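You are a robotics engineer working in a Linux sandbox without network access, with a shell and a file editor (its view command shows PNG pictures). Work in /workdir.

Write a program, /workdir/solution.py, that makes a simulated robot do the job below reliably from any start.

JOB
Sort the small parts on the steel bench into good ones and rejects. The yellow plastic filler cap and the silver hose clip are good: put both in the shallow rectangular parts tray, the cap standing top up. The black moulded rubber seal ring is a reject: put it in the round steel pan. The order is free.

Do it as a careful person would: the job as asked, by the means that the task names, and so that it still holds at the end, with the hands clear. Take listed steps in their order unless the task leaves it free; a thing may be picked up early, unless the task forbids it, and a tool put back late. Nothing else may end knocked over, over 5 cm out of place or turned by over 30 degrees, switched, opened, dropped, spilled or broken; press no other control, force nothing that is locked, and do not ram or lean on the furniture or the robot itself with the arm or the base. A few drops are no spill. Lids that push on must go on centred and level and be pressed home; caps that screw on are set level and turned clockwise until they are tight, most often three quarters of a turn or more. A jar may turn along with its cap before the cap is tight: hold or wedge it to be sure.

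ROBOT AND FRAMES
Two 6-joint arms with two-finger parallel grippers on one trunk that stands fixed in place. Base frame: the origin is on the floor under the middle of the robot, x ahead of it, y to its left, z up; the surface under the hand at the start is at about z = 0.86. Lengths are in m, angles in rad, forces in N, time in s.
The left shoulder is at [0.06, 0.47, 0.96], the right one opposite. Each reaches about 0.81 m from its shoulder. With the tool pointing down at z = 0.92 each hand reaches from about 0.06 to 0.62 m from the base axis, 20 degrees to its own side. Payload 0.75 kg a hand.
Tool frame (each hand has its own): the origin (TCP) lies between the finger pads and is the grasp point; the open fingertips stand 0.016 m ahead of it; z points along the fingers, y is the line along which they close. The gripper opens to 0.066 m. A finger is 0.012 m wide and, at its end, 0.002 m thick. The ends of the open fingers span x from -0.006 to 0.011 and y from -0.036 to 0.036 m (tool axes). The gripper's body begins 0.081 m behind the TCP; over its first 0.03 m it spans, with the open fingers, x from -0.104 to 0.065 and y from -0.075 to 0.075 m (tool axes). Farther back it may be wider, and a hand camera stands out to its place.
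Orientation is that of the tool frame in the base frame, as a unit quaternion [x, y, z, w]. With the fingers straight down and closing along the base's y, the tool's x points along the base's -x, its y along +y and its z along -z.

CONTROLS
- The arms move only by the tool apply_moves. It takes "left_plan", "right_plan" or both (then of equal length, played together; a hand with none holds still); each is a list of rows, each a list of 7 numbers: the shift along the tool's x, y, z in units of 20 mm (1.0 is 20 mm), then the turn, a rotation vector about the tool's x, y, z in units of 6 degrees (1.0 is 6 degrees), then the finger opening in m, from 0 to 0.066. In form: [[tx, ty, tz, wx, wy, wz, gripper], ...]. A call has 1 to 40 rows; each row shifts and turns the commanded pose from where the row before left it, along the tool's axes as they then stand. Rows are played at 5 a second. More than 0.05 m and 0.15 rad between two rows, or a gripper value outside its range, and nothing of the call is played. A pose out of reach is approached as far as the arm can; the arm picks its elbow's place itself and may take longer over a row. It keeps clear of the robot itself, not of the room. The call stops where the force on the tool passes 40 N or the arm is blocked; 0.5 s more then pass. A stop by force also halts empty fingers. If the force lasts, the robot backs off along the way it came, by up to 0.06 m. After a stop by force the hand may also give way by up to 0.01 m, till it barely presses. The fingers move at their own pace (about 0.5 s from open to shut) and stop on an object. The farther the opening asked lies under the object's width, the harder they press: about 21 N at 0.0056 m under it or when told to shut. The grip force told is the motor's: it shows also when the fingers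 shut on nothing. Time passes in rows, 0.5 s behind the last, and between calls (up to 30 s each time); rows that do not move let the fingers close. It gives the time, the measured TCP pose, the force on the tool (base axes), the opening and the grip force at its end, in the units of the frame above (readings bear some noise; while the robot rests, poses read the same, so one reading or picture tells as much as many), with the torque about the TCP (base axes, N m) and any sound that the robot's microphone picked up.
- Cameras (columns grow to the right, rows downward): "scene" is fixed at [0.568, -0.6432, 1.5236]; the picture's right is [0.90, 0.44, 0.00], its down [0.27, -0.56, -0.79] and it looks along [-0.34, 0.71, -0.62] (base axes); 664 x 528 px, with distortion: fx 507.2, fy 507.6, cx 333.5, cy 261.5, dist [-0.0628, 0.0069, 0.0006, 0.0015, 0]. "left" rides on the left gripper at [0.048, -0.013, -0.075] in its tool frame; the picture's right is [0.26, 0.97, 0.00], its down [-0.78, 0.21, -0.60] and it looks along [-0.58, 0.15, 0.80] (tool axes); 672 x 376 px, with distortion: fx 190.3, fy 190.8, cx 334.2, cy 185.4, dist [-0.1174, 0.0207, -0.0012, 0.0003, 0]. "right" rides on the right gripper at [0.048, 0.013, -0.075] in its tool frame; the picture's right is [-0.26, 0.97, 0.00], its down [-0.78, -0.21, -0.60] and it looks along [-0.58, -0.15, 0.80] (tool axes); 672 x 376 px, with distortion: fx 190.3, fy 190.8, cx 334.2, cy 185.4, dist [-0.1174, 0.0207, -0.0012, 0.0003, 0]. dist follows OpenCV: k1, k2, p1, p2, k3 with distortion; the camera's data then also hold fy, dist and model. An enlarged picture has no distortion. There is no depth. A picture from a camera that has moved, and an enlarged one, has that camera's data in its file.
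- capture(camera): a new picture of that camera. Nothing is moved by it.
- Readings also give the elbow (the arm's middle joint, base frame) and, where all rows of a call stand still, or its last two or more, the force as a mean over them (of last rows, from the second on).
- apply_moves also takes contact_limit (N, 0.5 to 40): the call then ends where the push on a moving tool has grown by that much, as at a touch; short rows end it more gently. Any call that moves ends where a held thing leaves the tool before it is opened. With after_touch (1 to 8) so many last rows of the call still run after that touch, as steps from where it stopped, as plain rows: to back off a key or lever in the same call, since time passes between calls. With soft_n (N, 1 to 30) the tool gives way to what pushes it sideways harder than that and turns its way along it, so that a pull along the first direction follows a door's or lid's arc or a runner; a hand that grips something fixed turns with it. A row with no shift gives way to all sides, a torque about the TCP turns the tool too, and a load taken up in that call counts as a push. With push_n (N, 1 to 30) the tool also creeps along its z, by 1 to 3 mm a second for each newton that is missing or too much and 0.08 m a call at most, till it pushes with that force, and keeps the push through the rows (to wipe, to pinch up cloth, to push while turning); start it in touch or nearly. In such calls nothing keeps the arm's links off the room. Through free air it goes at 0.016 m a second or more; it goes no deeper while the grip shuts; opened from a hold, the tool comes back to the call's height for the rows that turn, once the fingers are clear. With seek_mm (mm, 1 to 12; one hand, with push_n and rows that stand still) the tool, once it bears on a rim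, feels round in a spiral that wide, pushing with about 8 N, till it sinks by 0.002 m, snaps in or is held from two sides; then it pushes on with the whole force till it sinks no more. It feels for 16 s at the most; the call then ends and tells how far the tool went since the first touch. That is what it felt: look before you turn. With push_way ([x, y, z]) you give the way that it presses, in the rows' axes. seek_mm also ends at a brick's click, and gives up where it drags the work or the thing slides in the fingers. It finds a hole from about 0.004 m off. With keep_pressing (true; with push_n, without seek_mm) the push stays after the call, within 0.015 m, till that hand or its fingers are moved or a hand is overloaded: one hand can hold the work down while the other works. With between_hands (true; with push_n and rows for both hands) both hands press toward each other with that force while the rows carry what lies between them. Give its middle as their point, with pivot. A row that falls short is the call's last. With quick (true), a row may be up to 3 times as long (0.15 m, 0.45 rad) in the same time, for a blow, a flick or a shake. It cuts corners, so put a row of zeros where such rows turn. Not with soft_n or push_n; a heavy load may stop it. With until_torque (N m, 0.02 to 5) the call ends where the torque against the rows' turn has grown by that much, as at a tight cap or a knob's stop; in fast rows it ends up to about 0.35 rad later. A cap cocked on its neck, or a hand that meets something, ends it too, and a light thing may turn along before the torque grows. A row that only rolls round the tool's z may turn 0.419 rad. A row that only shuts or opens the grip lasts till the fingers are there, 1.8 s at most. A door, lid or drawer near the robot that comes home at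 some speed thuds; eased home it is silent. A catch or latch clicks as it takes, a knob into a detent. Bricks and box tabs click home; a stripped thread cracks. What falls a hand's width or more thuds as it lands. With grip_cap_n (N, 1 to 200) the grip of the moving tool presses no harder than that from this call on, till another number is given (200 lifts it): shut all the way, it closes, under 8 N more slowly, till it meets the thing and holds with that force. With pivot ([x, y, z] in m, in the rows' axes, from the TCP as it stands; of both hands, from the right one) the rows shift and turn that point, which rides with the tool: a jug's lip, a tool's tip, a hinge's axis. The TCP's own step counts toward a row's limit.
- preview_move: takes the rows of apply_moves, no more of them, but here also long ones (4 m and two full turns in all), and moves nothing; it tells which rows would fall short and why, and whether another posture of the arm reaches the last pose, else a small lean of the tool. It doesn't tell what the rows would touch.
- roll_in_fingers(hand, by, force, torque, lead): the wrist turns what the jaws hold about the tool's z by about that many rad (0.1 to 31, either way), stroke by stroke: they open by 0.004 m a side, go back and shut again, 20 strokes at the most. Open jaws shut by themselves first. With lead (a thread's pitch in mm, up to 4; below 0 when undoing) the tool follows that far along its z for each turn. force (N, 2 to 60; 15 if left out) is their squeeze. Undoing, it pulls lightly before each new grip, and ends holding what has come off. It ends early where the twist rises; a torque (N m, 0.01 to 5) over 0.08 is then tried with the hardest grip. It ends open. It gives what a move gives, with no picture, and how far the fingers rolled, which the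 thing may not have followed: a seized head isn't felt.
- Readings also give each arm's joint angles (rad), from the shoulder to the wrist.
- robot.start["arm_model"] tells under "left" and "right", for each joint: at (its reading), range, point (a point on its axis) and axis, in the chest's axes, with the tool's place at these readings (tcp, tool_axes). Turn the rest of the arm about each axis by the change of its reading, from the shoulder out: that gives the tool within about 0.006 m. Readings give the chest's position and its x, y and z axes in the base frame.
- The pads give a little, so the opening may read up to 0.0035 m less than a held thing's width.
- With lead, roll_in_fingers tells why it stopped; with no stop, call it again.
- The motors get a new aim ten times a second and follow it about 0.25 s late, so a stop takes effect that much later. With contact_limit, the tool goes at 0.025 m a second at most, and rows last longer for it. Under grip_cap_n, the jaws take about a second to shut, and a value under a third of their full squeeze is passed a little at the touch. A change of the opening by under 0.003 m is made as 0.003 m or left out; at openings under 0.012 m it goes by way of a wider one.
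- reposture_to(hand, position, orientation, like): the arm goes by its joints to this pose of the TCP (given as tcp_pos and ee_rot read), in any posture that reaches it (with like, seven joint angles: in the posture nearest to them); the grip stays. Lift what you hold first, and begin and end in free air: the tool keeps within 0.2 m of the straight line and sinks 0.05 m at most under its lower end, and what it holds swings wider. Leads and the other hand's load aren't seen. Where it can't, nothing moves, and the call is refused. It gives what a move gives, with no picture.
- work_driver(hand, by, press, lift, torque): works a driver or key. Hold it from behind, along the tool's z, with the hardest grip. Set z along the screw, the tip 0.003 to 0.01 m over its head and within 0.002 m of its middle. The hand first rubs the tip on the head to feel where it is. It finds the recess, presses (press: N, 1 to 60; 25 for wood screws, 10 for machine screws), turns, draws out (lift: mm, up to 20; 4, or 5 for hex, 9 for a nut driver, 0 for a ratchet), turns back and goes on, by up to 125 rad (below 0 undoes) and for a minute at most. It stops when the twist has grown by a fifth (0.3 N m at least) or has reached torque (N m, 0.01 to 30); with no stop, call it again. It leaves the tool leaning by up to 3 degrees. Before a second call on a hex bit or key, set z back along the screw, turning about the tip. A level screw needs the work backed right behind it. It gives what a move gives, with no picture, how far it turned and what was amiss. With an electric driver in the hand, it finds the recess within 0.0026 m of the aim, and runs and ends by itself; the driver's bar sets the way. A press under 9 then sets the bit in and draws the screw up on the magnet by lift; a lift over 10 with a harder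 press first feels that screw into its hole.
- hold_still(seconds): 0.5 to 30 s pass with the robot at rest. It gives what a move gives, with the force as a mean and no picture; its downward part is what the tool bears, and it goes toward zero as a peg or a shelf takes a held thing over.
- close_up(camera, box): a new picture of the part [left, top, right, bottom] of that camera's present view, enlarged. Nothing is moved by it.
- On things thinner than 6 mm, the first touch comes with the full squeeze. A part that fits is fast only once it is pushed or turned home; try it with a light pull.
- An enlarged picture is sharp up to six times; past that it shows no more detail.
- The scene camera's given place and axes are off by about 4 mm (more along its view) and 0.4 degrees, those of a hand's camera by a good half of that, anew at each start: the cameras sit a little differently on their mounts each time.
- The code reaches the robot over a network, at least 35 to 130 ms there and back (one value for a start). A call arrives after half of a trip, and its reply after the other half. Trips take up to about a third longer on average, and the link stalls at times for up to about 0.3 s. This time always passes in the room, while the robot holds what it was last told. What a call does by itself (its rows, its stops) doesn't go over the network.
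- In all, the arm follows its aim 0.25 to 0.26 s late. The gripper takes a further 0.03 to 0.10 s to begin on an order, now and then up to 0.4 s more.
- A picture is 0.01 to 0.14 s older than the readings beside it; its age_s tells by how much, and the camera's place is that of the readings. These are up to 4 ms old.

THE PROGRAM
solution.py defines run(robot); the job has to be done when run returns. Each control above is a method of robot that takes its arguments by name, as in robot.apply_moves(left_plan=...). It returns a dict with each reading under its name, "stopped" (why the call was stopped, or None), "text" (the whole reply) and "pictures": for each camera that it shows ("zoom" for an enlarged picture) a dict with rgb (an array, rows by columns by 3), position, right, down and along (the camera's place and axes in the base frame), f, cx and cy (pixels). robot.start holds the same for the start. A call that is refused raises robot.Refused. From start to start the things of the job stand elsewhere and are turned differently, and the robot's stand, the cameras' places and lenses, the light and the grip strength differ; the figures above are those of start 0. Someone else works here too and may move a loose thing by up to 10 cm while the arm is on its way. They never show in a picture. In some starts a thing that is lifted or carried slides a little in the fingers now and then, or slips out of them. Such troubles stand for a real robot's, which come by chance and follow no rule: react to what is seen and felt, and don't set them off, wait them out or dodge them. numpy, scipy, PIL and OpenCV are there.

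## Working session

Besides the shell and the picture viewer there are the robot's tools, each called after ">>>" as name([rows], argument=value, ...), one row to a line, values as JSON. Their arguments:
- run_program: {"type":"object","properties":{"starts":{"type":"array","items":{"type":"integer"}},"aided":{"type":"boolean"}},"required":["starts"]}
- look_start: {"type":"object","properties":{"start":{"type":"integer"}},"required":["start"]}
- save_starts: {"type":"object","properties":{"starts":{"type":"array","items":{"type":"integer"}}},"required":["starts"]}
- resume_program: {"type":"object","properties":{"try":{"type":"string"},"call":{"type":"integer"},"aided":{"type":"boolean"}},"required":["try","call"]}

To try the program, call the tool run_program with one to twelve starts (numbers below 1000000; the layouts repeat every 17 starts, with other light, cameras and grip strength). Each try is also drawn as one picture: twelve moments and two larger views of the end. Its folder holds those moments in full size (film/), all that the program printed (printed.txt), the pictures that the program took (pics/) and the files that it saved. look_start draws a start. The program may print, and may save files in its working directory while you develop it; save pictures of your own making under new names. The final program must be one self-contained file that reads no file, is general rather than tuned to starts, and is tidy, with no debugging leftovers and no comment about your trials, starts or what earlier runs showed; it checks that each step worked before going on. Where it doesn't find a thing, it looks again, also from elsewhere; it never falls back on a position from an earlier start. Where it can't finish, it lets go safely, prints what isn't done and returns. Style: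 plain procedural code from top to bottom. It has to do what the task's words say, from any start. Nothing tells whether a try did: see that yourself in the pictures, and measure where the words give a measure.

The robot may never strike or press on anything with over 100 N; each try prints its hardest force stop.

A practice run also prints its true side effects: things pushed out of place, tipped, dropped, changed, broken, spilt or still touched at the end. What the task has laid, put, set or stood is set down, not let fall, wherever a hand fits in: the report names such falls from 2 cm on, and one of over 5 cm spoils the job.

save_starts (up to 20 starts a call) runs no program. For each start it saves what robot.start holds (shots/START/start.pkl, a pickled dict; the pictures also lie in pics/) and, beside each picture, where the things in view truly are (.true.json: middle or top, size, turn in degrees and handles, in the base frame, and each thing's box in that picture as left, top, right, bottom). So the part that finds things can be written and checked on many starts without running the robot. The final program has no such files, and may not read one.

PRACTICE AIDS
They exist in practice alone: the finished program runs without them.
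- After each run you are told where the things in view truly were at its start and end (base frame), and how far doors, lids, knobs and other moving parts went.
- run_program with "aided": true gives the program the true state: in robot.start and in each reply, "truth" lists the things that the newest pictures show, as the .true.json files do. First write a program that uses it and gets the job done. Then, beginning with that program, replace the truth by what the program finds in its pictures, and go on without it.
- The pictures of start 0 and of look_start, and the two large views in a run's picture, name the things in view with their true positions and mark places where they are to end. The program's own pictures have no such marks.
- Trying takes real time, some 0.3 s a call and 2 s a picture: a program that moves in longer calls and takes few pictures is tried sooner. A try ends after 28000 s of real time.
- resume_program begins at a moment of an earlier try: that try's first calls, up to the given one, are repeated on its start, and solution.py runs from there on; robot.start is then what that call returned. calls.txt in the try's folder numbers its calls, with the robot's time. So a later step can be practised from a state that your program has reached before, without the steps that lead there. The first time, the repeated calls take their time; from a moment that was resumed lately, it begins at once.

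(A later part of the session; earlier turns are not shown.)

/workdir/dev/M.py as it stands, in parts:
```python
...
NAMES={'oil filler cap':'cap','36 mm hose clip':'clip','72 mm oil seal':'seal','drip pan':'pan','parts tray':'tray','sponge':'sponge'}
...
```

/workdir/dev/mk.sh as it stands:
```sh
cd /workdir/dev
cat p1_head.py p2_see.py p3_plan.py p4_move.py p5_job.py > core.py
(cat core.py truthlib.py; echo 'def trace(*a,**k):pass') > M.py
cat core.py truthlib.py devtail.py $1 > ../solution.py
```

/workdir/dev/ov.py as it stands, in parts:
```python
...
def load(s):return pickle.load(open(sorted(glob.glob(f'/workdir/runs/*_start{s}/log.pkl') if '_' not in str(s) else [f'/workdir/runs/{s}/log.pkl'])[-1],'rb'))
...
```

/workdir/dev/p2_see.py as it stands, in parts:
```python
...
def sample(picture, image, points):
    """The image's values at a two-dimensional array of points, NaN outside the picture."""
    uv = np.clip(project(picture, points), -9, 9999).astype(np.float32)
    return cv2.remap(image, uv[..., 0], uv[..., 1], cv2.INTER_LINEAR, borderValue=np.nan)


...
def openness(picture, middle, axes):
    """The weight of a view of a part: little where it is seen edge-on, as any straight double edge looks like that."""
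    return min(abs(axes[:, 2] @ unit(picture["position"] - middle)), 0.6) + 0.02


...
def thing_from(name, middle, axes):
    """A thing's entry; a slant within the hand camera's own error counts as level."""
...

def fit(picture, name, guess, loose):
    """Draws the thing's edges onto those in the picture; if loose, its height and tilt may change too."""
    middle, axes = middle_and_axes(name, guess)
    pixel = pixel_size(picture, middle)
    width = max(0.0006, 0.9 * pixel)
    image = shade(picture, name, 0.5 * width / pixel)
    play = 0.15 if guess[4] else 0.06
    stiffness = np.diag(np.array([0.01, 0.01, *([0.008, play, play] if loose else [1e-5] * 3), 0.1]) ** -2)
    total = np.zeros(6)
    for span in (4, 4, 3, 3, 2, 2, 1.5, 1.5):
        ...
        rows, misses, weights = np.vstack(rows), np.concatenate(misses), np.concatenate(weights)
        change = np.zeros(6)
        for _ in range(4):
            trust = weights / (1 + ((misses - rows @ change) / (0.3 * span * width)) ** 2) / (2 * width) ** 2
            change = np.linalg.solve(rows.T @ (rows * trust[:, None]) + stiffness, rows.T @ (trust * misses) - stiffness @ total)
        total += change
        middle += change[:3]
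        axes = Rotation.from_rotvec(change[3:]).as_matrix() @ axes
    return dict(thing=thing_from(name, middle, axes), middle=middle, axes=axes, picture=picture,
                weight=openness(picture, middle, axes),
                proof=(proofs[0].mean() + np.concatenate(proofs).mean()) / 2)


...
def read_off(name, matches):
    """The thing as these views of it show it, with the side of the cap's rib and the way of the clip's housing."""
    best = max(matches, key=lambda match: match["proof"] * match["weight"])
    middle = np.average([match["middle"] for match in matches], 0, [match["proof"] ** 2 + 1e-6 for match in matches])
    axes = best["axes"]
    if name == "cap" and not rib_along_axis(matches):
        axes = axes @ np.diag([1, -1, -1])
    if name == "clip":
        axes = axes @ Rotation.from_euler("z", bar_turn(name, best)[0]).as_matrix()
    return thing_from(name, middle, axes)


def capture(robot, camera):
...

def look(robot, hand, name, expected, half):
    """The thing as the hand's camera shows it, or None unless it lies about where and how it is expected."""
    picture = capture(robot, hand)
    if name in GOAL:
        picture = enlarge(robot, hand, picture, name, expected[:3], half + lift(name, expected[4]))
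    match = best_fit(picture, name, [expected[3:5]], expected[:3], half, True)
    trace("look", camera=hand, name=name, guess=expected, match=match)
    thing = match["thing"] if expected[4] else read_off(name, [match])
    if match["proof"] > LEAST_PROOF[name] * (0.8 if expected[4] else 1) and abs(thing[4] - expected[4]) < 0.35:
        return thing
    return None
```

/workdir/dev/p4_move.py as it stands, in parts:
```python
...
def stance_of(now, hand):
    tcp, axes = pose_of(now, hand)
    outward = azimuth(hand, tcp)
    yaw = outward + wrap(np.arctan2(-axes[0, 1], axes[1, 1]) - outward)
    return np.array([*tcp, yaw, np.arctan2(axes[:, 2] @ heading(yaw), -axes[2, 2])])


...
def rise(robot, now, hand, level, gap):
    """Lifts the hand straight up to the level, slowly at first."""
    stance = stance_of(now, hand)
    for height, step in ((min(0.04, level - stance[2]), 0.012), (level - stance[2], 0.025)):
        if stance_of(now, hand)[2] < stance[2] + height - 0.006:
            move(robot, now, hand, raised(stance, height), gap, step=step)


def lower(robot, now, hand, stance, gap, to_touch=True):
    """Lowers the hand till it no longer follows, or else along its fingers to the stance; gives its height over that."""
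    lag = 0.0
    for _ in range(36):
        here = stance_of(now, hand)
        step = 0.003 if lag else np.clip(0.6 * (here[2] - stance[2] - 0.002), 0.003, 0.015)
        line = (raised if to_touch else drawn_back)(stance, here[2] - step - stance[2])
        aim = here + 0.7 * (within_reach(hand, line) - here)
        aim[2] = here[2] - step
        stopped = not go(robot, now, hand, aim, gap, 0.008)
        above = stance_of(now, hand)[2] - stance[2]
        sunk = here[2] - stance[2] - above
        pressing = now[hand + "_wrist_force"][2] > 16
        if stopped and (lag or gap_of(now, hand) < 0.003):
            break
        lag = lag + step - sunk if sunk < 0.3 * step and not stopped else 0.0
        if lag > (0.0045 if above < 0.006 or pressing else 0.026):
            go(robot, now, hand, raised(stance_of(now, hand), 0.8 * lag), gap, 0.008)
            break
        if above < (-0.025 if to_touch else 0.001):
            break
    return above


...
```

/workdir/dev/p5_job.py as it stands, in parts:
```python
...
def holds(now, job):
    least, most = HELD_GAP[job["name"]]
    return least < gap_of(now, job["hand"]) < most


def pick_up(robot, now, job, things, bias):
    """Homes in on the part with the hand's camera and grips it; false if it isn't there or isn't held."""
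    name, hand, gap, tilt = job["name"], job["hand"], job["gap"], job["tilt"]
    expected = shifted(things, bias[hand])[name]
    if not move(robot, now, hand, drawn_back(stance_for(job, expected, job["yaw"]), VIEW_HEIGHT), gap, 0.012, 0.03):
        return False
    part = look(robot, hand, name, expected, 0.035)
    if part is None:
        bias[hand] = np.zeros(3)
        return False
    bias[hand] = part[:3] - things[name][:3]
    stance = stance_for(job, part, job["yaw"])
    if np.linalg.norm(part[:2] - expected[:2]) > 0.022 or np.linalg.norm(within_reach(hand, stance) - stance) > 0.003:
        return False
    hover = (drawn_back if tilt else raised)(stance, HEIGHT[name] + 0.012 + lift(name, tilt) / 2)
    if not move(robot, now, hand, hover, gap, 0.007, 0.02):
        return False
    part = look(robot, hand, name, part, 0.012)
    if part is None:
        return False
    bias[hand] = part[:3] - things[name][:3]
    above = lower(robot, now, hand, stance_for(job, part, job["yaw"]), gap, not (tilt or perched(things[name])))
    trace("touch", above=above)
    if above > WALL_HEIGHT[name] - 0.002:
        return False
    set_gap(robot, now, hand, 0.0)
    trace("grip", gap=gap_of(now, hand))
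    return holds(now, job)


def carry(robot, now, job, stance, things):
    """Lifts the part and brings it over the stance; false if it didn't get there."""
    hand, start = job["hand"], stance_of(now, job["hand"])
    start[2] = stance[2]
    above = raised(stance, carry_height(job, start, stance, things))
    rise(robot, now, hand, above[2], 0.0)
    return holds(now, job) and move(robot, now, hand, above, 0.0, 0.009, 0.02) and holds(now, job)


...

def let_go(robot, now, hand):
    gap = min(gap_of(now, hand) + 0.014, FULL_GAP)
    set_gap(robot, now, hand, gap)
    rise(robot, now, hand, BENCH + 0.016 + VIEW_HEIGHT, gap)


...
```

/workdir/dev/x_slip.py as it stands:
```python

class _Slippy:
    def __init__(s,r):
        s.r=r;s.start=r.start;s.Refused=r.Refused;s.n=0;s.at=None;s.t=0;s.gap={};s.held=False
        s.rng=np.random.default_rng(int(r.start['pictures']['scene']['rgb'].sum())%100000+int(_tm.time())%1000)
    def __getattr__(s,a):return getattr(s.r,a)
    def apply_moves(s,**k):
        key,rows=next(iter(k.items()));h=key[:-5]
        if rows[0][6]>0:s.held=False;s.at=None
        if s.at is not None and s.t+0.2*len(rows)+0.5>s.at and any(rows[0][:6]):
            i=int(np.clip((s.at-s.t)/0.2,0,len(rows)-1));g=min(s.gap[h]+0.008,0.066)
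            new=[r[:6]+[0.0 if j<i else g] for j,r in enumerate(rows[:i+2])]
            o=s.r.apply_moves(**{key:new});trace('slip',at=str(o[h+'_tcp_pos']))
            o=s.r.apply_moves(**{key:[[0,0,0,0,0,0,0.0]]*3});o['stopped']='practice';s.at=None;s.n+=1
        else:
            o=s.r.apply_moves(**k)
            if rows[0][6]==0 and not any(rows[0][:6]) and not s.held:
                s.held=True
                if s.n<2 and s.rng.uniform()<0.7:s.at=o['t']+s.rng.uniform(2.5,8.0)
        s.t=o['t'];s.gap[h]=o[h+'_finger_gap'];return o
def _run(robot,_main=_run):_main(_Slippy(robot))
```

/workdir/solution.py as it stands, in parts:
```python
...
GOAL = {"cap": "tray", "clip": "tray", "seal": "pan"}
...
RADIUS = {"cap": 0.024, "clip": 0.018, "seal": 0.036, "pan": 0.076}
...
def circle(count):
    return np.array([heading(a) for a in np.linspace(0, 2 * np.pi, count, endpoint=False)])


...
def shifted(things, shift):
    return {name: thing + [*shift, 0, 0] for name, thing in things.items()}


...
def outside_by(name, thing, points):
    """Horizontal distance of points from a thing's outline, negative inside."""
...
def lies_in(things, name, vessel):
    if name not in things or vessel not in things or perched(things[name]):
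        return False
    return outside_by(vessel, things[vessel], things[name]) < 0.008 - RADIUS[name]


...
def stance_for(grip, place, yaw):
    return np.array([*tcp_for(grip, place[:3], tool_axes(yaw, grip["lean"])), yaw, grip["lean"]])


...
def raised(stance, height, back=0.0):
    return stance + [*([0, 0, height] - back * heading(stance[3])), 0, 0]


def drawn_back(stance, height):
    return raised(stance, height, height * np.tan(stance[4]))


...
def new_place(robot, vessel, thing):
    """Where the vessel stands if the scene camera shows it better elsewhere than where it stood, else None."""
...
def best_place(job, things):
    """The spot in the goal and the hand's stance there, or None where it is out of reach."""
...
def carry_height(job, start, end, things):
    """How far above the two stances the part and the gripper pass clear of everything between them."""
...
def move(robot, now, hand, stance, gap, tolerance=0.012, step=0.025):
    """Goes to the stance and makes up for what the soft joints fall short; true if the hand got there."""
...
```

```bash
cd /workdir/dev; python - <<'E'
import re
p=open('p2_see.py').read()
p=p.replace('''def fit(picture, name, guess, loose):
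''','''def yellow_inside(picture, image, middle, axes):
    """From 0 to 1: whether the inside of the cap's outline has the cap's colour rather than that of brass."""
    disc = np.linspace(0.1, 0.8, 6)[:, None, None] * RADIUS["cap"] * circle(12)
    values = sample(picture, image, middle + disc @ axes.T)
    values = values[np.isfinite(values)]
    return np.clip((np.percentile(values, 65) - 0.4) / 0.3, 0, 1) if len(values) else 0.0


def fit(picture, name, guess, loose):
''')
p=p.replace('''    return dict(thing=thing_from(name, middle, axes), middle=middle, axes=axes, picture=picture,
                weight=openness(picture, middle, axes),
                proof=(proofs[0].mean() + np.concatenate(proofs).mean()) / 2)
''','''    proof = (proofs[0].mean() + np.concatenate(proofs).mean()) / 2
    if name == "cap":
        proof *= yellow_inside(picture, image, middle, axes)
    return dict(thing=thing_from(name, middle, axes), middle=middle, axes=axes, picture=picture, proof=proof,
                weight=openness(picture, middle, axes))
''')
p=p.replace('''def look(robot, hand, name, expected, half):
    """The thing as the hand's camera shows it, or None unless it lies about where and how it is expected."""
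''','''def look(robot, hand, name, expected, half, may_be_hidden=False):
    """The thing as the hand's camera shows it, or None unless it lies about where and how it is expected.

    A part that a vessel's wall may hide from this camera is taken to be where the scene camera has shown it.
    """
''')
p=p.replace('''        return thing
    return None
''','''        return thing
    return expected if may_be_hidden else None
''')
open('p2_see.py','w').write(p)
p=open('p5_job.py').read()
p=p.replace('''    expected = shifted(things, bias[hand])[name]
    if not move(robot, now, hand, drawn_back(stance_for(job, expected''','''    expected = shifted(things, bias[hand])[name]
    walled = any(lies_in(things, name, vessel) for vessel in GOAL.values())
    if not move(robot, now, hand, drawn_back(stance_for(job, expected''')
p=p.replace("look(robot, hand, name, expected, 0.035)","look(robot, hand, name, expected, 0.02 if walled else 0.035, walled)")
p=p.replace("look(robot, hand, name, part, 0.012)","look(robot, hand, name, part, 0.012, walled)")
open('p5_job.py','w').write(p)
E
tail -16 p2_see.py; grep -n walled p5_job.py; sh mk.sh x_slip.py; python -m py_compile ../solution.py && echo ok; rm -rf ../__pycache__
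```

```text
def look(robot, hand, name, expected, half, may_be_hidden=False):
    """The thing as the hand's camera shows it, or None unless it lies about where and how it is expected.

    A part that a vessel's wall may hide from this camera is taken to be where the scene camera has shown it.
    """
    picture = capture(robot, hand)
    if name in GOAL:
        picture = enlarge(robot, hand, picture, name, expected[:3], half + lift(name, expected[4]))
    match = best_fit(picture, name, [expected[3:5]], expected[:3], half, True)
    trace("look", camera=hand, name=name, guess=expected, match=match)
    thing = match["thing"] if expected[4] else read_off(name, [match])
    if match["proof"] > LEAST_PROOF[name] * (0.8 if expected[4] else 1) and abs(thing[4] - expected[4]) < 0.35:
        return thing
    return expected if may_be_hidden else None
76:    walled = any(lies_in(things, name, vessel) for vessel in GOAL.values())
79:    part = look(robot, hand, name, expected, 0.02 if walled else 0.035, walled)
90:    part = look(robot, hand, name, part, 0.012, walled)
ok
```

>>> run_program(starts=[518,519,520,521,522,523,524,525,526,527], aided=true)

```text
start 518: the program ran to its end; ended at 231 s after 242 calls; force stops 0; side effects: none; picture: runs/018_start518/film.png
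truly, at the start (base frame, m): oil filler cap middle [0.43, -0.08, 0.873], turned -90.0 degrees; parts tray top [0.62, -0.08, 0.863], turned -90.0 degrees; 36 mm hose clip middle [0.349, -0.125, 0.866], turned -110.0 degrees; 72 mm oil seal middle [0.397, 0.023, 0.865], turned 97.0 degrees; drip pan middle [0.449, 0.231, 0.893], turned 37.0 degrees; parts tray middle [0.62, -0.08, 0.875], turned -90.0 degrees; fitting bench bushes drawer middle [0.442, 0.01, 0.721], slid to 0.0 (shut 0.0, open 0.288); sponge middle [0.62, -0.25, 0.876]
truly, at the end (base frame, m): oil filler cap middle [0.653, -0.096, 0.876], turned -134.0 degrees; parts tray top [0.619, -0.084, 0.863], turned -90.0 degrees; 36 mm hose clip middle [0.608, -0.147, 0.869], turned -180.0 degrees; 72 mm oil seal middle [0.489, 0.188, 0.869], turned 101.0 degrees; drip pan middle [0.493, 0.205, 0.893], turned 39.0 degrees
truly, parts that move: fitting bench bushes drawer slides from 0 (shut) to 288 (open) mm: 0 at the start, 0 to 0 on the way, 0 at the end; fitting bench sockets drawer slides from 0 (shut) to 288 (open) mm: 0 at the start, 0 to 0 on the way, 0 at the end; fitting bench springs drawer slides from 0 (shut) to 288 (open) mm: 0 at the start, 0 to 0 on the way, 0 at the end; valve spring retainer slides from 0 (shut) to 18 (open) mm: -0 at the start, -0 to -0 on the way, -0 at the end
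Done: the cap and the clip are in the tray, the seal is in the pan.

start 519: the program ran to its end; ended at 269 s after 253 calls; force stops 0; side effects: clip s17 was dropped, not set down; 36 mm hose clip was let fall 6 cm into its place; picture: runs/018_start519/film.png
truly, at the start (base frame, m): oil filler cap middle [0.33, -0.08, 0.873], turned -90.0 degrees; parts tray top [0.52, -0.08, 0.863], turned -90.0 degrees; 36 mm hose clip middle [0.4, -0.271, 0.866], turned -158.0 degrees; 72 mm oil seal middle [0.35, 0.049, 0.865], turned 36.0 degrees; drip pan middle [0.4, 0.277, 0.893], turned -7.0 degrees; sponge middle [0.52, -0.25, 0.876]; parts tray middle [0.52, -0.08, 0.875], turned -90.0 degrees; combination spanner middle [0.53, 0.259, 0.864], turned -96.0 degrees; fitting bench bushes drawer middle [0.342, 0.01, 0.721], slid to 0.0 (shut 0.0, open 0.288)
truly, at the end (base frame, m): oil filler cap middle [0.526, -0.076, 0.876], turned -94.0 degrees; parts tray top [0.514, -0.084, 0.863], turned -90.0 degrees; 36 mm hose clip middle [0.511, -0.149, 0.869], turned -99.0 degrees; 72 mm oil seal middle [0.4, 0.259, 0.869], turned 79.0 degrees; drip pan middle [0.4, 0.277, 0.893], turned -7.0 degrees; 62 mm ball bearing middle [0.59, 0.4, 0.869], turned -90.0 degrees
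truly, parts that move: fitting bench bushes drawer slides from 0 (shut) to 288 (open) mm: 0 at the start, 0 to 0 on the way, 0 at the end; fitting bench sockets drawer slides from 0 (shut) to 288 (open) mm: 0 at the start, 0 to 0 on the way, 0 at the end; valve spring retainer slides from 0 (shut) to 18 (open) mm: -0 at the start, -0 to -0 on the way, -0 at the end
Done: the cap and the clip are in the tray, the seal is in the pan.

start 520: the program ran to its end; ended at 228 s after 227 calls; force stops 0; side effects: none; picture: runs/018_start520/film.png
truly, at the start (base frame, m): oil filler cap middle [0.38, 0.07, 0.873], turned -90.0 degrees; parts tray top [0.57, 0.07, 0.863], turned -90.0 degrees; 36 mm hose clip middle [0.416, -0.062, 0.866], turned 83.0 degrees; 72 mm oil seal middle [0.428, 0.161, 0.865], turned 168.0 degrees; drip pan middle [0.429, 0.465, 0.893], turned -33.0 degrees; sponge middle [0.57, -0.1, 0.876]; parts tray middle [0.57, 0.07, 0.875], turned -90.0 degrees; fitting bench bushes drawer middle [0.392, 0.16, 0.721], slid to 0.0 (shut 0.0, open 0.288); combination spanner middle [0.58, 0.409, 0.864], turned -96.0 degrees
truly, at the end (base frame, m): oil filler cap middle [0.562, 0.129, 0.876], turned 5.0 degrees; parts tray top [0.57, 0.07, 0.863], turned -90.0 degrees; 36 mm hose clip middle [0.597, 0.068, 0.869], turned 115.0 degrees; 72 mm oil seal middle [0.436, 0.439, 0.869], turned -152.0 degrees; drip pan middle [0.428, 0.462, 0.893], turned -34.0 degrees; combination spanner middle [0.58, 0.409, 0.864], turned -96.0 degrees
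truly, parts that move: fitting bench bushes drawer slides from 0 (shut) to 288 (open) mm: 0 at the start, 0 to 0 on the way, 0 at the end; fitting bench springs drawer slides from 0 (shut) to 288 (open) mm: 0 at the start, 0 to 0 on the way, 0 at the end; valve spring retainer slides from 0 (shut) to 18 (open) mm: -0 at the start, -0 to -0 on the way, -0 at the end; fitting bench sockets drawer slides from 0 (shut) to 288 (open) mm: 0 at the start, 0 to 0 on the way, 0 at the end; fitting bench nuts drawer slides from 0 (shut) to 288 (open) mm: 0 at the start, 0 to 0 on the way, 0 at the end
Done: the cap and the clip are in the tray, the seal is in the pan.

start 521: the program ran to its end; ended at 232 s after 235 calls; force stops 0; side effects: clip s17 tipped; picture: runs/018_start521/film.png
truly, at the start (base frame, m): oil filler cap middle [0.33, -0.08, 0.873], turned -90.0 degrees; parts tray top [0.52, -0.08, 0.863], turned -90.0 degrees; 36 mm hose clip middle [0.299, -0.197, 0.866], turned -131.0 degrees; 72 mm oil seal middle [0.344, 0.039, 0.865], turned -39.0 degrees; drip pan middle [0.371, 0.334, 0.893], turned 107.0 degrees; parts tray middle [0.52, -0.08, 0.875], turned -90.0 degrees; combination spanner middle [0.53, 0.259, 0.864], turned -96.0 degrees; sponge middle [0.52, -0.25, 0.876]; fitting bench bushes drawer middle [0.342, 0.01, 0.721], slid to 0.0 (shut 0.0, open 0.288); wrench socket middle [0.65, 0.18, 0.879], turned -90.0 degrees
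truly, at the end (base frame, m): oil filler cap middle [0.5, -0.132, 0.876], turned -89.0 degrees; parts tray top [0.518, -0.078, 0.863], turned -90.0 degrees; 36 mm hose clip middle [0.533, -0.063, 0.869], turned -28.0 degrees; 72 mm oil seal middle [0.37, 0.306, 0.869], turned -11.0 degrees; drip pan middle [0.368, 0.332, 0.893], turned 107.0 degrees; 62 mm ball bearing middle [0.59, 0.4, 0.869], turned -90.0 degrees
truly, parts that move: fitting bench bushes drawer slides from 0 (shut) to 288 (open) mm: 0 at the start, 0 to 0 on the way, 0 at the end; fitting bench sockets drawer slides from 0 (shut) to 288 (open) mm: 0 at the start, 0 to 0 on the way, 0 at the end; fitting bench springs drawer slides from 0 (shut) to 288 (open) mm: 0 at the start, 0 to 0 on the way, 0 at the end; valve spring retainer slides from 0 (shut) to 18 (open) mm: -0 at the start, -0 to -0 on the way, -0 at the end
Done: the cap and the clip are in the tray, the seal is in the pan.

start 522: the program ran to its end; ended at 241 s after 227 calls; force stops 0; side effects: head cap was dropped, not set down; oil filler cap was let fall 7 cm into its place; picture: runs/018_start522/film.png
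truly, at the start (base frame, m): oil filler cap middle [0.33, -0.08, 0.873], turned -90.0 degrees; parts tray top [0.52, -0.08, 0.863], turned -90.0 degrees; 36 mm hose clip middle [0.26, -0.138, 0.866], turned -65.0 degrees; 72 mm oil seal middle [0.31, 0.009, 0.865], turned -124.0 degrees; drip pan middle [0.311, 0.156, 0.893], turned -87.0 degrees; parts tray middle [0.52, -0.08, 0.875], turned -90.0 degrees; sponge middle [0.52, -0.25, 0.876]; combination spanner middle [0.53, 0.259, 0.864], turned -96.0 degrees; fitting bench bushes drawer middle [0.342, 0.01, 0.721], slid to 0.0 (shut 0.0, open 0.288)
truly, at the end (base frame, m): oil filler cap middle [0.512, -0.132, 0.876], turned -173.0 degrees; parts tray top [0.523, -0.078, 0.863], turned -90.0 degrees; 36 mm hose clip middle [0.532, -0.062, 0.869], turned -129.0 degrees; 72 mm oil seal middle [0.333, 0.167, 0.869], turned -122.0 degrees; drip pan middle [0.315, 0.157, 0.893], turned -87.0 degrees; 62 mm ball bearing middle [0.59, 0.4, 0.869], turned -90.0 degrees
truly, parts that move: fitting bench bushes drawer slides from 0 (shut) to 288 (open) mm: 0 at the start, 0 to 0 on the way, 0 at the end; fitting bench sockets drawer slides from 0 (shut) to 288 (open) mm: 0 at the start, 0 to 0 on the way, 0 at the end; fitting bench springs drawer slides from 0 (shut) to 288 (open) mm: 0 at the start, 0 to 0 on the way, 0 at the end; valve spring retainer slides from 0 (shut) to 18 (open) mm: -0 at the start, -0 to -0 on the way, -0 at the end
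Done: the cap and the clip are in the tray, the seal is in the pan.

start 523: the program ran to its end; ended at 390 s after 337 calls; force stops 0; side effects: seal s3 was dropped, not set down; 72 mm oil seal was let fall 7 cm into its place; picture: runs/018_start523/film.png
truly, at the start (base frame, m): oil filler cap middle [0.33, 0.07, 0.873], turned -90.0 degrees; parts tray top [0.52, 0.07, 0.863], turned -90.0 degrees; 36 mm hose clip middle [0.391, 0.092, 0.866], turned -176.0 degrees; 72 mm oil seal middle [0.29, 0.178, 0.865], turned 139.0 degrees; drip pan middle [0.354, 0.353, 0.893], turned 95.0 degrees; combination spanner middle [0.53, 0.409, 0.864], turned -96.0 degrees
truly, at the end (base frame, m): oil filler cap middle [0.536, 0.063, 0.876], turned -74.0 degrees; parts tray top [0.513, 0.064, 0.863], turned -88.0 degrees; 36 mm hose clip middle [0.525, 0.124, 0.869], turned -174.0 degrees; 72 mm oil seal middle [0.364, 0.33, 0.869], turned -165.0 degrees; drip pan middle [0.355, 0.348, 0.893], turned 95.0 degrees; combination spanner middle [0.53, 0.409, 0.864], turned -96.0 degrees; 62 mm ball bearing middle [0.59, 0.55, 0.869], turned -90.0 degrees
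truly, parts that move: fitting bench bushes drawer slides from 0 (shut) to 288 (open) mm: 0 at the start, 0 to 0 on the way, 0 at the end; fitting bench springs drawer slides from 0 (shut) to 288 (open) mm: 0 at the start, 0 to 0 on the way, 0 at the end; valve spring retainer slides from 0 (shut) to 18 (open) mm: -0 at the start, -0 to -0 on the way, -0 at the end
Done: the cap and the clip are in the tray, the seal is in the pan.

start 524: the program ran to its end; ended at 338 s after 296 calls; force stops 0; side effects: seal s3 was dropped, not set down; 72 mm oil seal was let fall 7 cm into its place; picture: runs/018_start524/film.png
truly, at the start (base frame, m): oil filler cap middle [0.33, 0.07, 0.873], turned -90.0 degrees; parts tray top [0.52, 0.07, 0.863], turned -90.0 degrees; 36 mm hose clip middle [0.388, -0.087, 0.866], turned -111.0 degrees; 72 mm oil seal middle [0.355, 0.193, 0.865], turned 81.0 degrees; drip pan middle [0.359, 0.459, 0.893], turned 155.0 degrees; combination spanner middle [0.53, 0.409, 0.864], turned -96.0 degrees; parts tray middle [0.52, 0.07, 0.875], turned -90.0 degrees; wrench socket middle [0.65, 0.33, 0.879], turned -90.0 degrees; fitting bench bushes drawer middle [0.342, 0.16, 0.721], slid to 0.0 (shut 0.0, open 0.288)
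truly, at the end (base frame, m): oil filler cap middle [0.511, 0.125, 0.876], turned -30.0 degrees; parts tray top [0.515, 0.07, 0.863], turned -90.0 degrees; 36 mm hose clip middle [0.527, 0.054, 0.869], turned -175.0 degrees; 72 mm oil seal middle [0.36, 0.478, 0.869], turned 119.0 degrees; drip pan middle [0.362, 0.457, 0.893], turned 156.0 degrees; combination spanner middle [0.53, 0.409, 0.864], turned -96.0 degrees; 62 mm ball bearing middle [0.59, 0.55, 0.869], turned -90.0 degrees
truly, parts that move: fitting bench bushes drawer slides from 0 (shut) to 288 (open) mm: 0 at the start, 0 to 0 on the way, 0 at the end; fitting bench springs drawer slides from 0 (shut) to 288 (open) mm: 0 at the start, 0 to 0 on the way, 0 at the end; valve spring retainer slides from 0 (shut) to 18 (open) mm: -0 at the start, -0 to -0 on the way, -0 at the end
Done: the cap and the clip are in the tray, the seal is in the pan.

start 525: the program ran to its end; ended at 234 s after 218 calls; force stops 0; side effects: none; picture: runs/018_start525/film.png
truly, at the start (base frame, m): oil filler cap middle [0.33, -0.18, 0.873], turned -90.0 degrees; parts tray top [0.52, -0.18, 0.863], turned -90.0 degrees; 36 mm hose clip middle [0.395, -0.154, 0.866], turned 111.0 degrees; 72 mm oil seal middle [0.311, -0.092, 0.865], turned -48.0 degrees; drip pan middle [0.342, 0.232, 0.893], turned -165.0 degrees; parts tray middle [0.52, -0.18, 0.875], turned -90.0 degrees; sponge middle [0.52, -0.35, 0.876]; combination spanner middle [0.53, 0.159, 0.864], turned -96.0 degrees; fitting bench bushes drawer middle [0.342, -0.09, 0.721], slid to 0.0 (shut 0.0, open 0.288)
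truly, at the end (base frame, m): oil filler cap middle [0.516, -0.227, 0.876], turned -61.0 degrees; parts tray top [0.516, -0.182, 0.863], turned -89.0 degrees; 36 mm hose clip middle [0.5, -0.127, 0.869], turned 88.0 degrees; 72 mm oil seal middle [0.365, 0.25, 0.869], turned 24.0 degrees; drip pan middle [0.34, 0.237, 0.893], turned -164.0 degrees; sponge middle [0.52, -0.35, 0.876]
truly, parts that move: fitting bench bushes drawer slides from 0 (shut) to 288 (open) mm: 0 at the start, 0 to 0 on the way, 0 at the end; fitting bench sockets drawer slides from 0 (shut) to 288 (open) mm: 0 at the start, 0 to 0 on the way, 0 at the end; fitting bench springs drawer slides from 0 (shut) to 288 (open) mm: 0 at the start, 0 to 0 on the way, 0 at the end; valve spring retainer slides from 0 (shut) to 18 (open) mm: -0 at the start, -0 to -0 on the way, -0 at the end
Done: the cap and the clip are in the tray, the seal is in the pan.

start 526: the program ran to its end; ended at 330 s after 289 calls; force stops 0; side effects: seal s3 was dropped, not set down; 72 mm oil seal was let fall 9 cm into its place; picture: runs/018_start526/film.png
truly, at the start (base frame, m): oil filler cap middle [0.33, -0.08, 0.873], turned -90.0 degrees; parts tray top [0.52, -0.08, 0.863], turned -90.0 degrees; 36 mm hose clip middle [0.352, -0.238, 0.866], turned 27.0 degrees; 72 mm oil seal middle [0.346, 0.016, 0.865], turned -27.0 degrees; drip pan middle [0.339, 0.286, 0.893], turned -35.0 degrees; sponge middle [0.52, -0.25, 0.876]; parts tray middle [0.52, -0.08, 0.875], turned -90.0 degrees; combination spanner middle [0.53, 0.259, 0.864], turned -96.0 degrees; fitting bench bushes drawer middle [0.342, 0.01, 0.721], slid to 0.0 (shut 0.0, open 0.288); wrench socket middle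 [0.65, 0.18, 0.879], turned -90.0 degrees
truly, at the end (base frame, m): oil filler cap middle [0.532, -0.081, 0.876], turned -77.0 degrees; parts tray top [0.518, -0.083, 0.863], turned -90.0 degrees; 36 mm hose clip middle [0.515, -0.137, 0.869], turned 8.0 degrees; 72 mm oil seal middle [0.338, 0.263, 0.869], turned -58.0 degrees; drip pan middle [0.334, 0.281, 0.893], turned -34.0 degrees; 62 mm ball bearing middle [0.59, 0.4, 0.869], turned -90.0 degrees
truly, parts that move: fitting bench bushes drawer slides from 0 (shut) to 288 (open) mm: 0 at the start, 0 to 0 on the way, 0 at the end; fitting bench sockets drawer slides from 0 (shut) to 288 (open) mm: 0 at the start, 0 to 0 on the way, 0 at the end; valve spring retainer slides from 0 (shut) to 18 (open) mm: -0 at the start, -0 to -0 on the way, -0 at the end
Done: the cap and the clip are in the tray, the seal is in the pan.

start 527: the program ran to its end; ended at 217 s after 222 calls; force stops 0; side effects: none; picture: runs/018_start527/film.png
truly, at the start (base frame, m): oil filler cap middle [0.33, -0.08, 0.873], turned -90.0 degrees; parts tray top [0.52, -0.08, 0.863], turned -90.0 degrees; 36 mm hose clip middle [0.357, -0.238, 0.866], turned -155.0 degrees; 72 mm oil seal middle [0.356, 0.036, 0.865], turned -140.0 degrees; drip pan middle [0.323, 0.208, 0.893], turned -180.0 degrees; parts tray middle [0.52, -0.08, 0.875], turned -90.0 degrees; sponge middle [0.52, -0.25, 0.876]; combination spanner middle [0.53, 0.259, 0.864], turned -96.0 degrees; fitting bench bushes drawer middle [0.342, 0.01, 0.721], slid to 0.0 (shut 0.0, open 0.288)
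truly, at the end (base frame, m): oil filler cap middle [0.539, -0.099, 0.876], turned -75.0 degrees; parts tray top [0.52, -0.08, 0.863], turned -90.0 degrees; 36 mm hose clip middle [0.509, -0.141, 0.869], turned 174.0 degrees; 72 mm oil seal middle [0.346, 0.206, 0.869], turned 151.0 degrees; drip pan middle [0.325, 0.208, 0.893], turned -180.0 degrees; 62 mm ball bearing middle [0.59, 0.4, 0.869], turned -90.0 degrees
truly, parts that move: fitting bench bushes drawer slides from 0 (shut) to 288 (open) mm: 0 at the start, 0 to 0 on the way, 0 at the end; fitting bench sockets drawer slides from 0 (shut) to 288 (open) mm: 0 at the start, 0 to 0 on the way, 0 at the end; fitting bench springs drawer slides from 0 (shut) to 288 (open) mm: 0 at the start, 0 to 0 on the way, 0 at the end; valve spring retainer slides from 0 (shut) to 18 (open) mm: -0 at the start, -0 to -0 on the way, -0 at the end
Done: the cap and the clip are in the tray, the seal is in the pan.
```

```bash
cd /workdir/dev; cat > t_high.py <<'E'
from M import *
import pickle,glob
H={};B=[]
for f in sorted(glob.glob('../runs/0[01]*/log.pkl')):
    run=f.split('/')[2]
    if run[:3] in('014',) or run<'011':continue
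    L=pickle.load(open(f,'rb'));job=None;prev=None;held=False;lastlook=None
    for e in L:
        if e['tag']=='job':job=e['job']
        if e['tag']=='grip':held=True
        if e['tag'] in('set','failed','nopick','slip'):held=False
        T=e['T']
        if prev:
            for n in T:
                if n in prev[0] and np.linalg.norm(T[n][:2]-prev[0][n][:2])>0.015 and (n in('pan','tray','sponge') or job and n!=job['name']):
                    print(run,n,'moved',np.round((T[n][:2]-prev[0][n][:2])*1000),'seen at',e['t'],e['tag'],e.get('camera'),'job',job and job['name'],held)
        prev=(T,e['t'])
        if e['tag']=='capture' and held and job['goal']!='bench':
            z=[x['centre'][2] for x in e['raw'] if NAMES.get(x['name'])==job['name'] and 'centre' in x]
            if z:H.setdefault(job['name'],[]).append(z[0]-{'cap':.873,'clip':.866,'seal':.865}[job['name']])
        if e['tag']=='look' and e['name']=='pan' and e['camera']!='scene':
            m=e['match'];B.append([m['proof'],*(m['thing'][:3]-e['guess'][:3])*1000])
for n,v in H.items():print(n,len(v),np.round(np.percentile(v,[0,10,50,90,100])*1000))
B=np.array(B);ok=B[:,0]>.42;print('pan looks',len(B),ok.sum(),np.round(np.percentile(np.hypot(B[ok,1],B[ok,2]),[10,50,90,100])),np.round(np.percentile(B[ok,3],[0,10,50,90,100])))
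E
python t_high.py; cd ..; python dev/rep.py 018 | sed -E 's/(ex-?0\.[0-9]+ ){6,}/ex.. /g; s/RIB [^]]*\][^]]*\]//g' | cut -c1-200
```

```text
011_start300 seal moved [123. 358.] seen at 50.4 look right job clip False
011_start300 clip moved [81. -0.] seen at 85.9 look right job cap False
011_start301 seal moved [-45.  25.] seen at 79.3 look right job clip False
011_start301 clip moved [ 94. 105.] seen at 113.6 look right job cap False
011_start302 seal moved [ 13. 220.] seen at 48.7 look left job clip False
011_start302 clip moved [ 28. -10.] seen at 84.2 look left job cap False
011_start303 seal moved [-18. 162.] seen at 80.3 look right job clip False
011_start303 clip moved [32. 20.] seen at 116.8 look left job cap False
012_start304 seal moved [-122.  279.] seen at 45.1 look right job clip True
012_start304 clip moved [-14. -50.] seen at 80.7 look right job cap True
012_start305 seal moved [ 75. 164.] seen at 40.4 look right job clip True
012_start305 clip moved [-37.   2.] seen at 73.5 look right job cap True
012_start306 seal moved [-27. 181.] seen at 39.7 look right job clip True
012_start306 clip moved [94. 46.] seen at 74.0 look right job cap True
012_start306 seal moved [-92.  97.] seen at 255.2 capture scene job clip False
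012_start306 pan moved [-95. 101.] seen at 255.2 capture scene job clip False
012_start306 tray moved [-211.  175.] seen at 274.6 examine None job clip False
012_start306 cap moved [-45. 254.] seen at 768.5 capture scene job clip True
012_start306 seal moved [ -9. 110.] seen at 768.5 capture scene job clip True
012_start306 pan moved [ -2. 100.] seen at 768.5 capture scene job clip True
012_start306 tray moved [  7. 124.] seen at 768.5 capture scene job clip True
012_start306 seal moved [ 9. 48.] seen at 791.7 look left job clip False
012_start306 pan moved [12. 47.] seen at 791.7 look left job clip False
012_start306 tray moved [-52.  15.] seen at 791.7 look left job clip False
012_start307 seal moved [ 10. 192.] seen at 39.0 look right job clip True
012_start307 clip moved [80. -3.] seen at 76.1 look left job cap True
013_start403 pan moved [93.  3.] seen at 62.6 look left job seal False
015_start416 pan moved [44. 56.] seen at 16.6 look left job seal False
016_start501 pan moved [ 8. 85.] seen at 16.5 look left job seal False
018_start518 pan moved [ 45. -26.] seen at 16.3 look left job seal False
cap 61 [50. 56. 59. 63. 68.]
seal 61 [ 84.  92.  98. 102. 106.]
clip 58 [51. 53. 60. 64. 70.]
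pan looks 63 60 [ 2.  7. 12. 27.] [-13.  -6.  -4.  -1.   2.]
018_start518 
    @6.2 seal->pan l5 c1.1 .85 .73 T-0.4 G12.3 SLIP at=[0.4013, 0.0506, 0.9743] FFalse 
    @35.2 seal->pan l10 c1.1 .79 .73 T-1.2 G9.1 s.71 s.71 .39 S0.1,8.8 .90 
    @84.1 clip->tray r25 c2.4 .92 .91 T2.8 G32.5 s.79 s.78 S4.9,32.5 .88 
    @130.1 cap->tray r35 c3.5 .94 .95 T2.4 G46.9 s.74 s.75 SLIP at=[0.6383, -0.0956, 0.903] S21.9,8.8 FFalse 
    @176.7 cap->tray r45 c5.8 .57 .56 T3.1 G45.8 s.77 s.77 S3.5,45.8 .64
018_start519 
    @6.0 clip->tray r10 c0.3 .89 .90 T0.8 G32.5 SLIP at=[0.5059, -0.1407, 0.9345] FFalse 
    @43.3 clip->tray r10 c0.5 .86 .83 T0.7 G33.9 SLIP at=[0.5124, -0.1424, 0.9395] FFalse ex0.89 
  @116.0 FOUND clip [502,-123]y-141t0 true [([0.513,-0.12,0.869],0)] s.92 
    @116.0 clip->tray r10 c0.6 .91 .88 T3.1 G32.9 s.64 s.63 S3.6,32.5 .90 
    @161.4 cap->tray r20 c0.8 .93 .92 T1.7 G45.5 s.60 s.60 S2.5,45.5 .63 
    @208.5 seal->pan l0 c0.9 .83 .72 T0.3 G8.4 s.64 s.65 .50 S9.5,8.4 .92
018_start520 SURVEY[][('tray', '29', '-4')] 
    @6.0 seal->pan l0 c0.9 .81 .76 T-2.3 G10.8 SLIP at=[0.4418, 0.2839, 0.9787] FFalse 
    @39.4 seal->pan l0 c0.9 .68 .72 T-2.2 G11.4 s.70 s.72 .58 S2.7,11.4 .90 
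    @88.2 cap->tray l20 c1.5 .95 .95 T-2.0 G45.9 SLIP at=[0.4086, 0.0675, 0.9657] FFalse 
    @126.5 cap->tray l20 c1.8 .96 .96 T-2.8 G45.3 s.72 s.72 S2.7,45.3 .65 
    @173.5 clip->tray l35 c3.3 .89 .83 T-1.5 G34.8 s.72 s.72 S-1.3,33.9 .69
018_start521 
    @6.2 clip->tray r10 c0.3 .91(-11,-17,-1) .90 T2.8 G32.6 SLIP at=[0.4316, -0.1615, 0.9487] FFalse 
    @42.9 cap->tray r5 c0.3 .90 .93 T1.9 G45.6 SLIP at=[0.3905, -0.1074, 0.955] FFalse 
    @85.7 cap->tray r5 c0.3 .95 .96 T0.7 G45.6 s.73 s.76 S-0.1,45.6 .97 
    @134.9 seal->pan l0 c0.9 .63(-8,-20,2) .72 T-1.1 G11.6 s.75 s.79 .45 S3.8,11.6 .92 
    @182.5 clip->tray r20 c3.1 .93 .92 T1.3 G41.8 s.70 s.71 S4.3,41.8 .93
018_start522 
    @6.0 clip->tray r10 c0.6 .91 .90 T-0.4 G32.5 SLIP at=[0.2579, -0.1294, 0.9365] FFalse 
    @43.7 cap->tray r10 c0.4 .96 .96 T-2.2 G45.3 SLIP at=[0.5064, -0.1244, 0.9413] FFalse 
    @83.0 cap->tray r10 c0.5 .97 .96 T-1.2 G46.5 s.73 s.73 S-1.7,46.5 .96 
    @133.2 seal->pan l0 c0.9 .72 .67 T-0.7 G11.8 s.79 s.80 .49 S1.5,11.5 .91 
    @185.2 clip->tray r25 c2.0 .91 .90 T1.4 G35.0 s.77 s.76 S4.6,35.0 .92
018_start523 
    @3.4 clip->tray l10 c0.5 .90 .91 T-1.6 G32.5 s.82 s.82 SLIP at=[0.5133, 0.1196, 0.9126] S26.6,0.0 FFalse 
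    @41.8 seal->pan l0 c0.9 .86 .18 N 
    @62.9 seal->pan l0 c0.9 .69 .69 T-2.8 G10.8 s.78 s.80 .40 SLIP at=[0.3693, 0.3633, 0.9619] S79.6,0.0 FFalse ex0.51 ex0.89 
  @161.1 FOUND seal [358,338]y-0t0 true [([0.361,0.331,0.869],0)] s.28 
    @161.1 seal->pan l0 c1.3 .82 .71 T-2.4 G11.1 s.74 s.79 .40 S-2.8,11.1 .94 
    @203.0 clip->tray l10 c2.3 .88 .82 T-1.6 G34.6 [LOST t225.6 +2s z0.903] FFalse ex0.86 
  @267.1 FOUND clip [506,121]y-177t0 true [([0.503,0.114,0.869],0)] s.88 
    @267.1 cap->tray l25 c1.3 .95 .94 T-2.1 G46.1 s.77 s.75 S-2.9,46.1 .95 ex0.85 
  @341.9 FOUND clip [507,124]y-174t0 true [([0.504,0.117,0.869],0)] s.89 
    @341.9 clip->tray l15 c2.5 .70 .70 T-1.2 G43.7 s.80 s.80 S-1.4,41.4 .70
018_start524 
    @3.7 cap->tray l15 c0.5 .96 .96 T-1.1 G45.2 s.81 s.82 S4.4,45.2 .92 
    @49.6 seal->pan l0 c0.9 .90 .17 N 
    @69.5 seal->pan l0 c1.0 .81 .73 T-1.3 G11.8 SLIP at=[0.3628, 0.2845, 0.9743] FFalse ex0.93 
  @135.4 FOUND seal [382,266]y0t0 true [([0.381,0.257,0.865],0)] s.95 
    @135.4 seal->pan l0 c0.9 .90 .69 T-1.9 G9.0 s.80 s.82 .56 SLIP at=[0.3578, 0.4555, 0.9678] FFalse ex0.23 ex0.91 
  @221.8 FOUND seal [356,485]y-0t0 true [([0.36,0.479,0.869],0)] s.53 
    @221.8 clip->tray l30 c2.9 .93 .90 T1.3 G41.8 s.77 s.77 S0.9,41.8 .66 ex0.89 
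  @296.5 FOUND seal [357,484]y0t0 true [([0.36,0.479,0.869],0)] s.52 
    @296.5 seal->pan l0 c0.9 .90 .78 T-1.6 G11.0 s.79 s.80 .57 S3.6,10.5 .93
018_start525 
    @6.0 cap->tray r0 c0.0 .97 .96 T2.0 G45.9 SLIP at=[0.3425, -0.1841, 0.9341] FFalse 
    @41.2 cap->tray r0 c0.1 .97 .95 T2.9 G45.4 s.73 s.72 S7.6,45.1 .97 
    @90.7 clip->tray r10 c1.2 .93 .95 T2.7 G41.4 SLIP at=[0.5331, -0.1486, 0.9414] FFalse 
    @128.4 clip->tray r10 c2.1 .94 .94 T2.7 G41.4 s.77 s.55 S4.0,41.4 .93 
    @178.3 seal->pan l15 c2.7 .80 .71 T2.2 G8.4 s.68 s.70 .47 S5.8,8.4 .82
018_start526 
    @6.0 clip->tray r10 c0.3 .92 .91 T2.7 G32.3 s.60 s.62(18,-1,0) S3.1,32.3 .90 
    @49.2 seal->pan l5 c0.9 .75 .68 T-0.3 G11.4 s.55 s.59 .45 SLIP at=[0.359, 0.2858, 0.9675] FFalse ex0.40 ex0.89 
  @147.2 FOUND seal [347,261]y-0t0 true [([0.341,0.258,0.869],0)] s.35 
    @147.2 seal->pan l0 c1.0 .77 .79 T-1.8 G8.4 s.58 s.59 .45 SLIP at=[0.3563, 0.2924, 0.96] FFalse ex0.93 
  @209.3 FOUND seal [353,267]y-0t0 true [([0.347,0.264,0.869],0)] s.34 
    @209.3 cap->tray r20 c1.2 .96 .95 T1.8 G45.6 s.61 s.61 S2.7,45.6 .86 ex0.95 
  @284.7 FOUND seal [354,266]y-0t0 true [([0.347,0.264,0.869],0)] s.36 
    @284.7 seal->pan l0 c1.8 .85 .78 T-2.4 G9.3 s.65 s.59 .49 S3.4,9.1 .98
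018_start527 
    @6.3 cap->tray r15 c0.6 .96 .96 T1.5 G45.7 SLIP at=[0.3305, -0.0762, 0.9351] FFalse 
    @38.2 clip->tray r10 c0.7 .89 .87 T1.6 G32.4 s.58 s.64(-17,-3,0) S1.3,32.3 .72 
    @82.8 seal->pan l5 c0.9 .73 .62 T-1.0 G8.5 SLIP at=[0.3323, 0.114, 0.9771] FFalse 
    @115.3 cap->tray r25 c1.0 .95 .92 T1.1 G45.7 s.39 s.65(-17,-10,0) S2.0,45.7 .77 
    @165.1 seal->pan l0 c1.1 .77 .71 T-0.8 G8.4 s.58 s.59 .53 S1.4,8.4 .86
```

```bash
cd /workdir/dev; mkdir -p old2; cp p?_*.py old2/; python - <<'E'
p=open('p5_job.py').read()
a=p.index('def carry(robot');b=p.index('def let_go(')
p=p[:a]+'''def carry(robot, now, job, stance, things, halt=False):
    """Lifts the part and brings it over the stance, or to a halt short of its vessel; false if it didn't get there."""
    hand, start = job["hand"], stance_of(now, job["hand"])
    start[2] = stance[2]
    above = raised(stance, carry_height(job, start, stance, things))
    if halt:
        way = np.linspace(start[:2], stance[:2], 40)
        above[:2] = way[max(np.sum(outside_by(job["goal"], things[job["goal"]], way) > 0.07) - 1, 0)]
    rise(robot, now, hand, above[2], 0.0)
    return holds(now, job) and move(robot, now, hand, above, 0.0, 0.01, 0.02) and holds(now, job)


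def carry_to_goal(robot, now, job, things, bias, halt=False):
    seen = shifted(things, bias[job["hand"]])
    place = best_place(job, seen)
    return place if place and carry(robot, now, job, place[1], seen, halt) else None


def bring_over(robot, now, job, things, bias):
    """Carries the part over its goal, seeing on the way where that stands now; gives the spot and stance, or None."""
    hand, goal = job["hand"], job["goal"]
    if goal != "bench":
        if not carry_to_goal(robot, now, job, things, bias, halt=True):
            return None
        moved = new_place(robot, goal, things[goal])
        if moved is not None:
            load = {name: things[name] for name in GOAL if lies_in(things, name, goal)}
            things.update(shifted(load, [*(moved - things[goal])[:2], 0]), **{goal: moved})
        pan = look(robot, hand, goal, shifted(things, bias[hand])[goal], 0.04) if goal == "pan" else None
        if pan is not None:
            bias[hand] = pan[:3] - things[goal][:3]
    return carry_to_goal(robot, now, job, things, bias)


'''+p[b:]
open('p5_job.py','w').write(p)
p=open('p4_move.py').read()
p=p.replace("0.003, 0.015)","0.003, 0.03)")
open('p4_move.py','w').write(p)
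E
sh mk.sh; python -m py_compile ../solution.py && echo ok; rm -rf ../__pycache__
```

```text
ok
```

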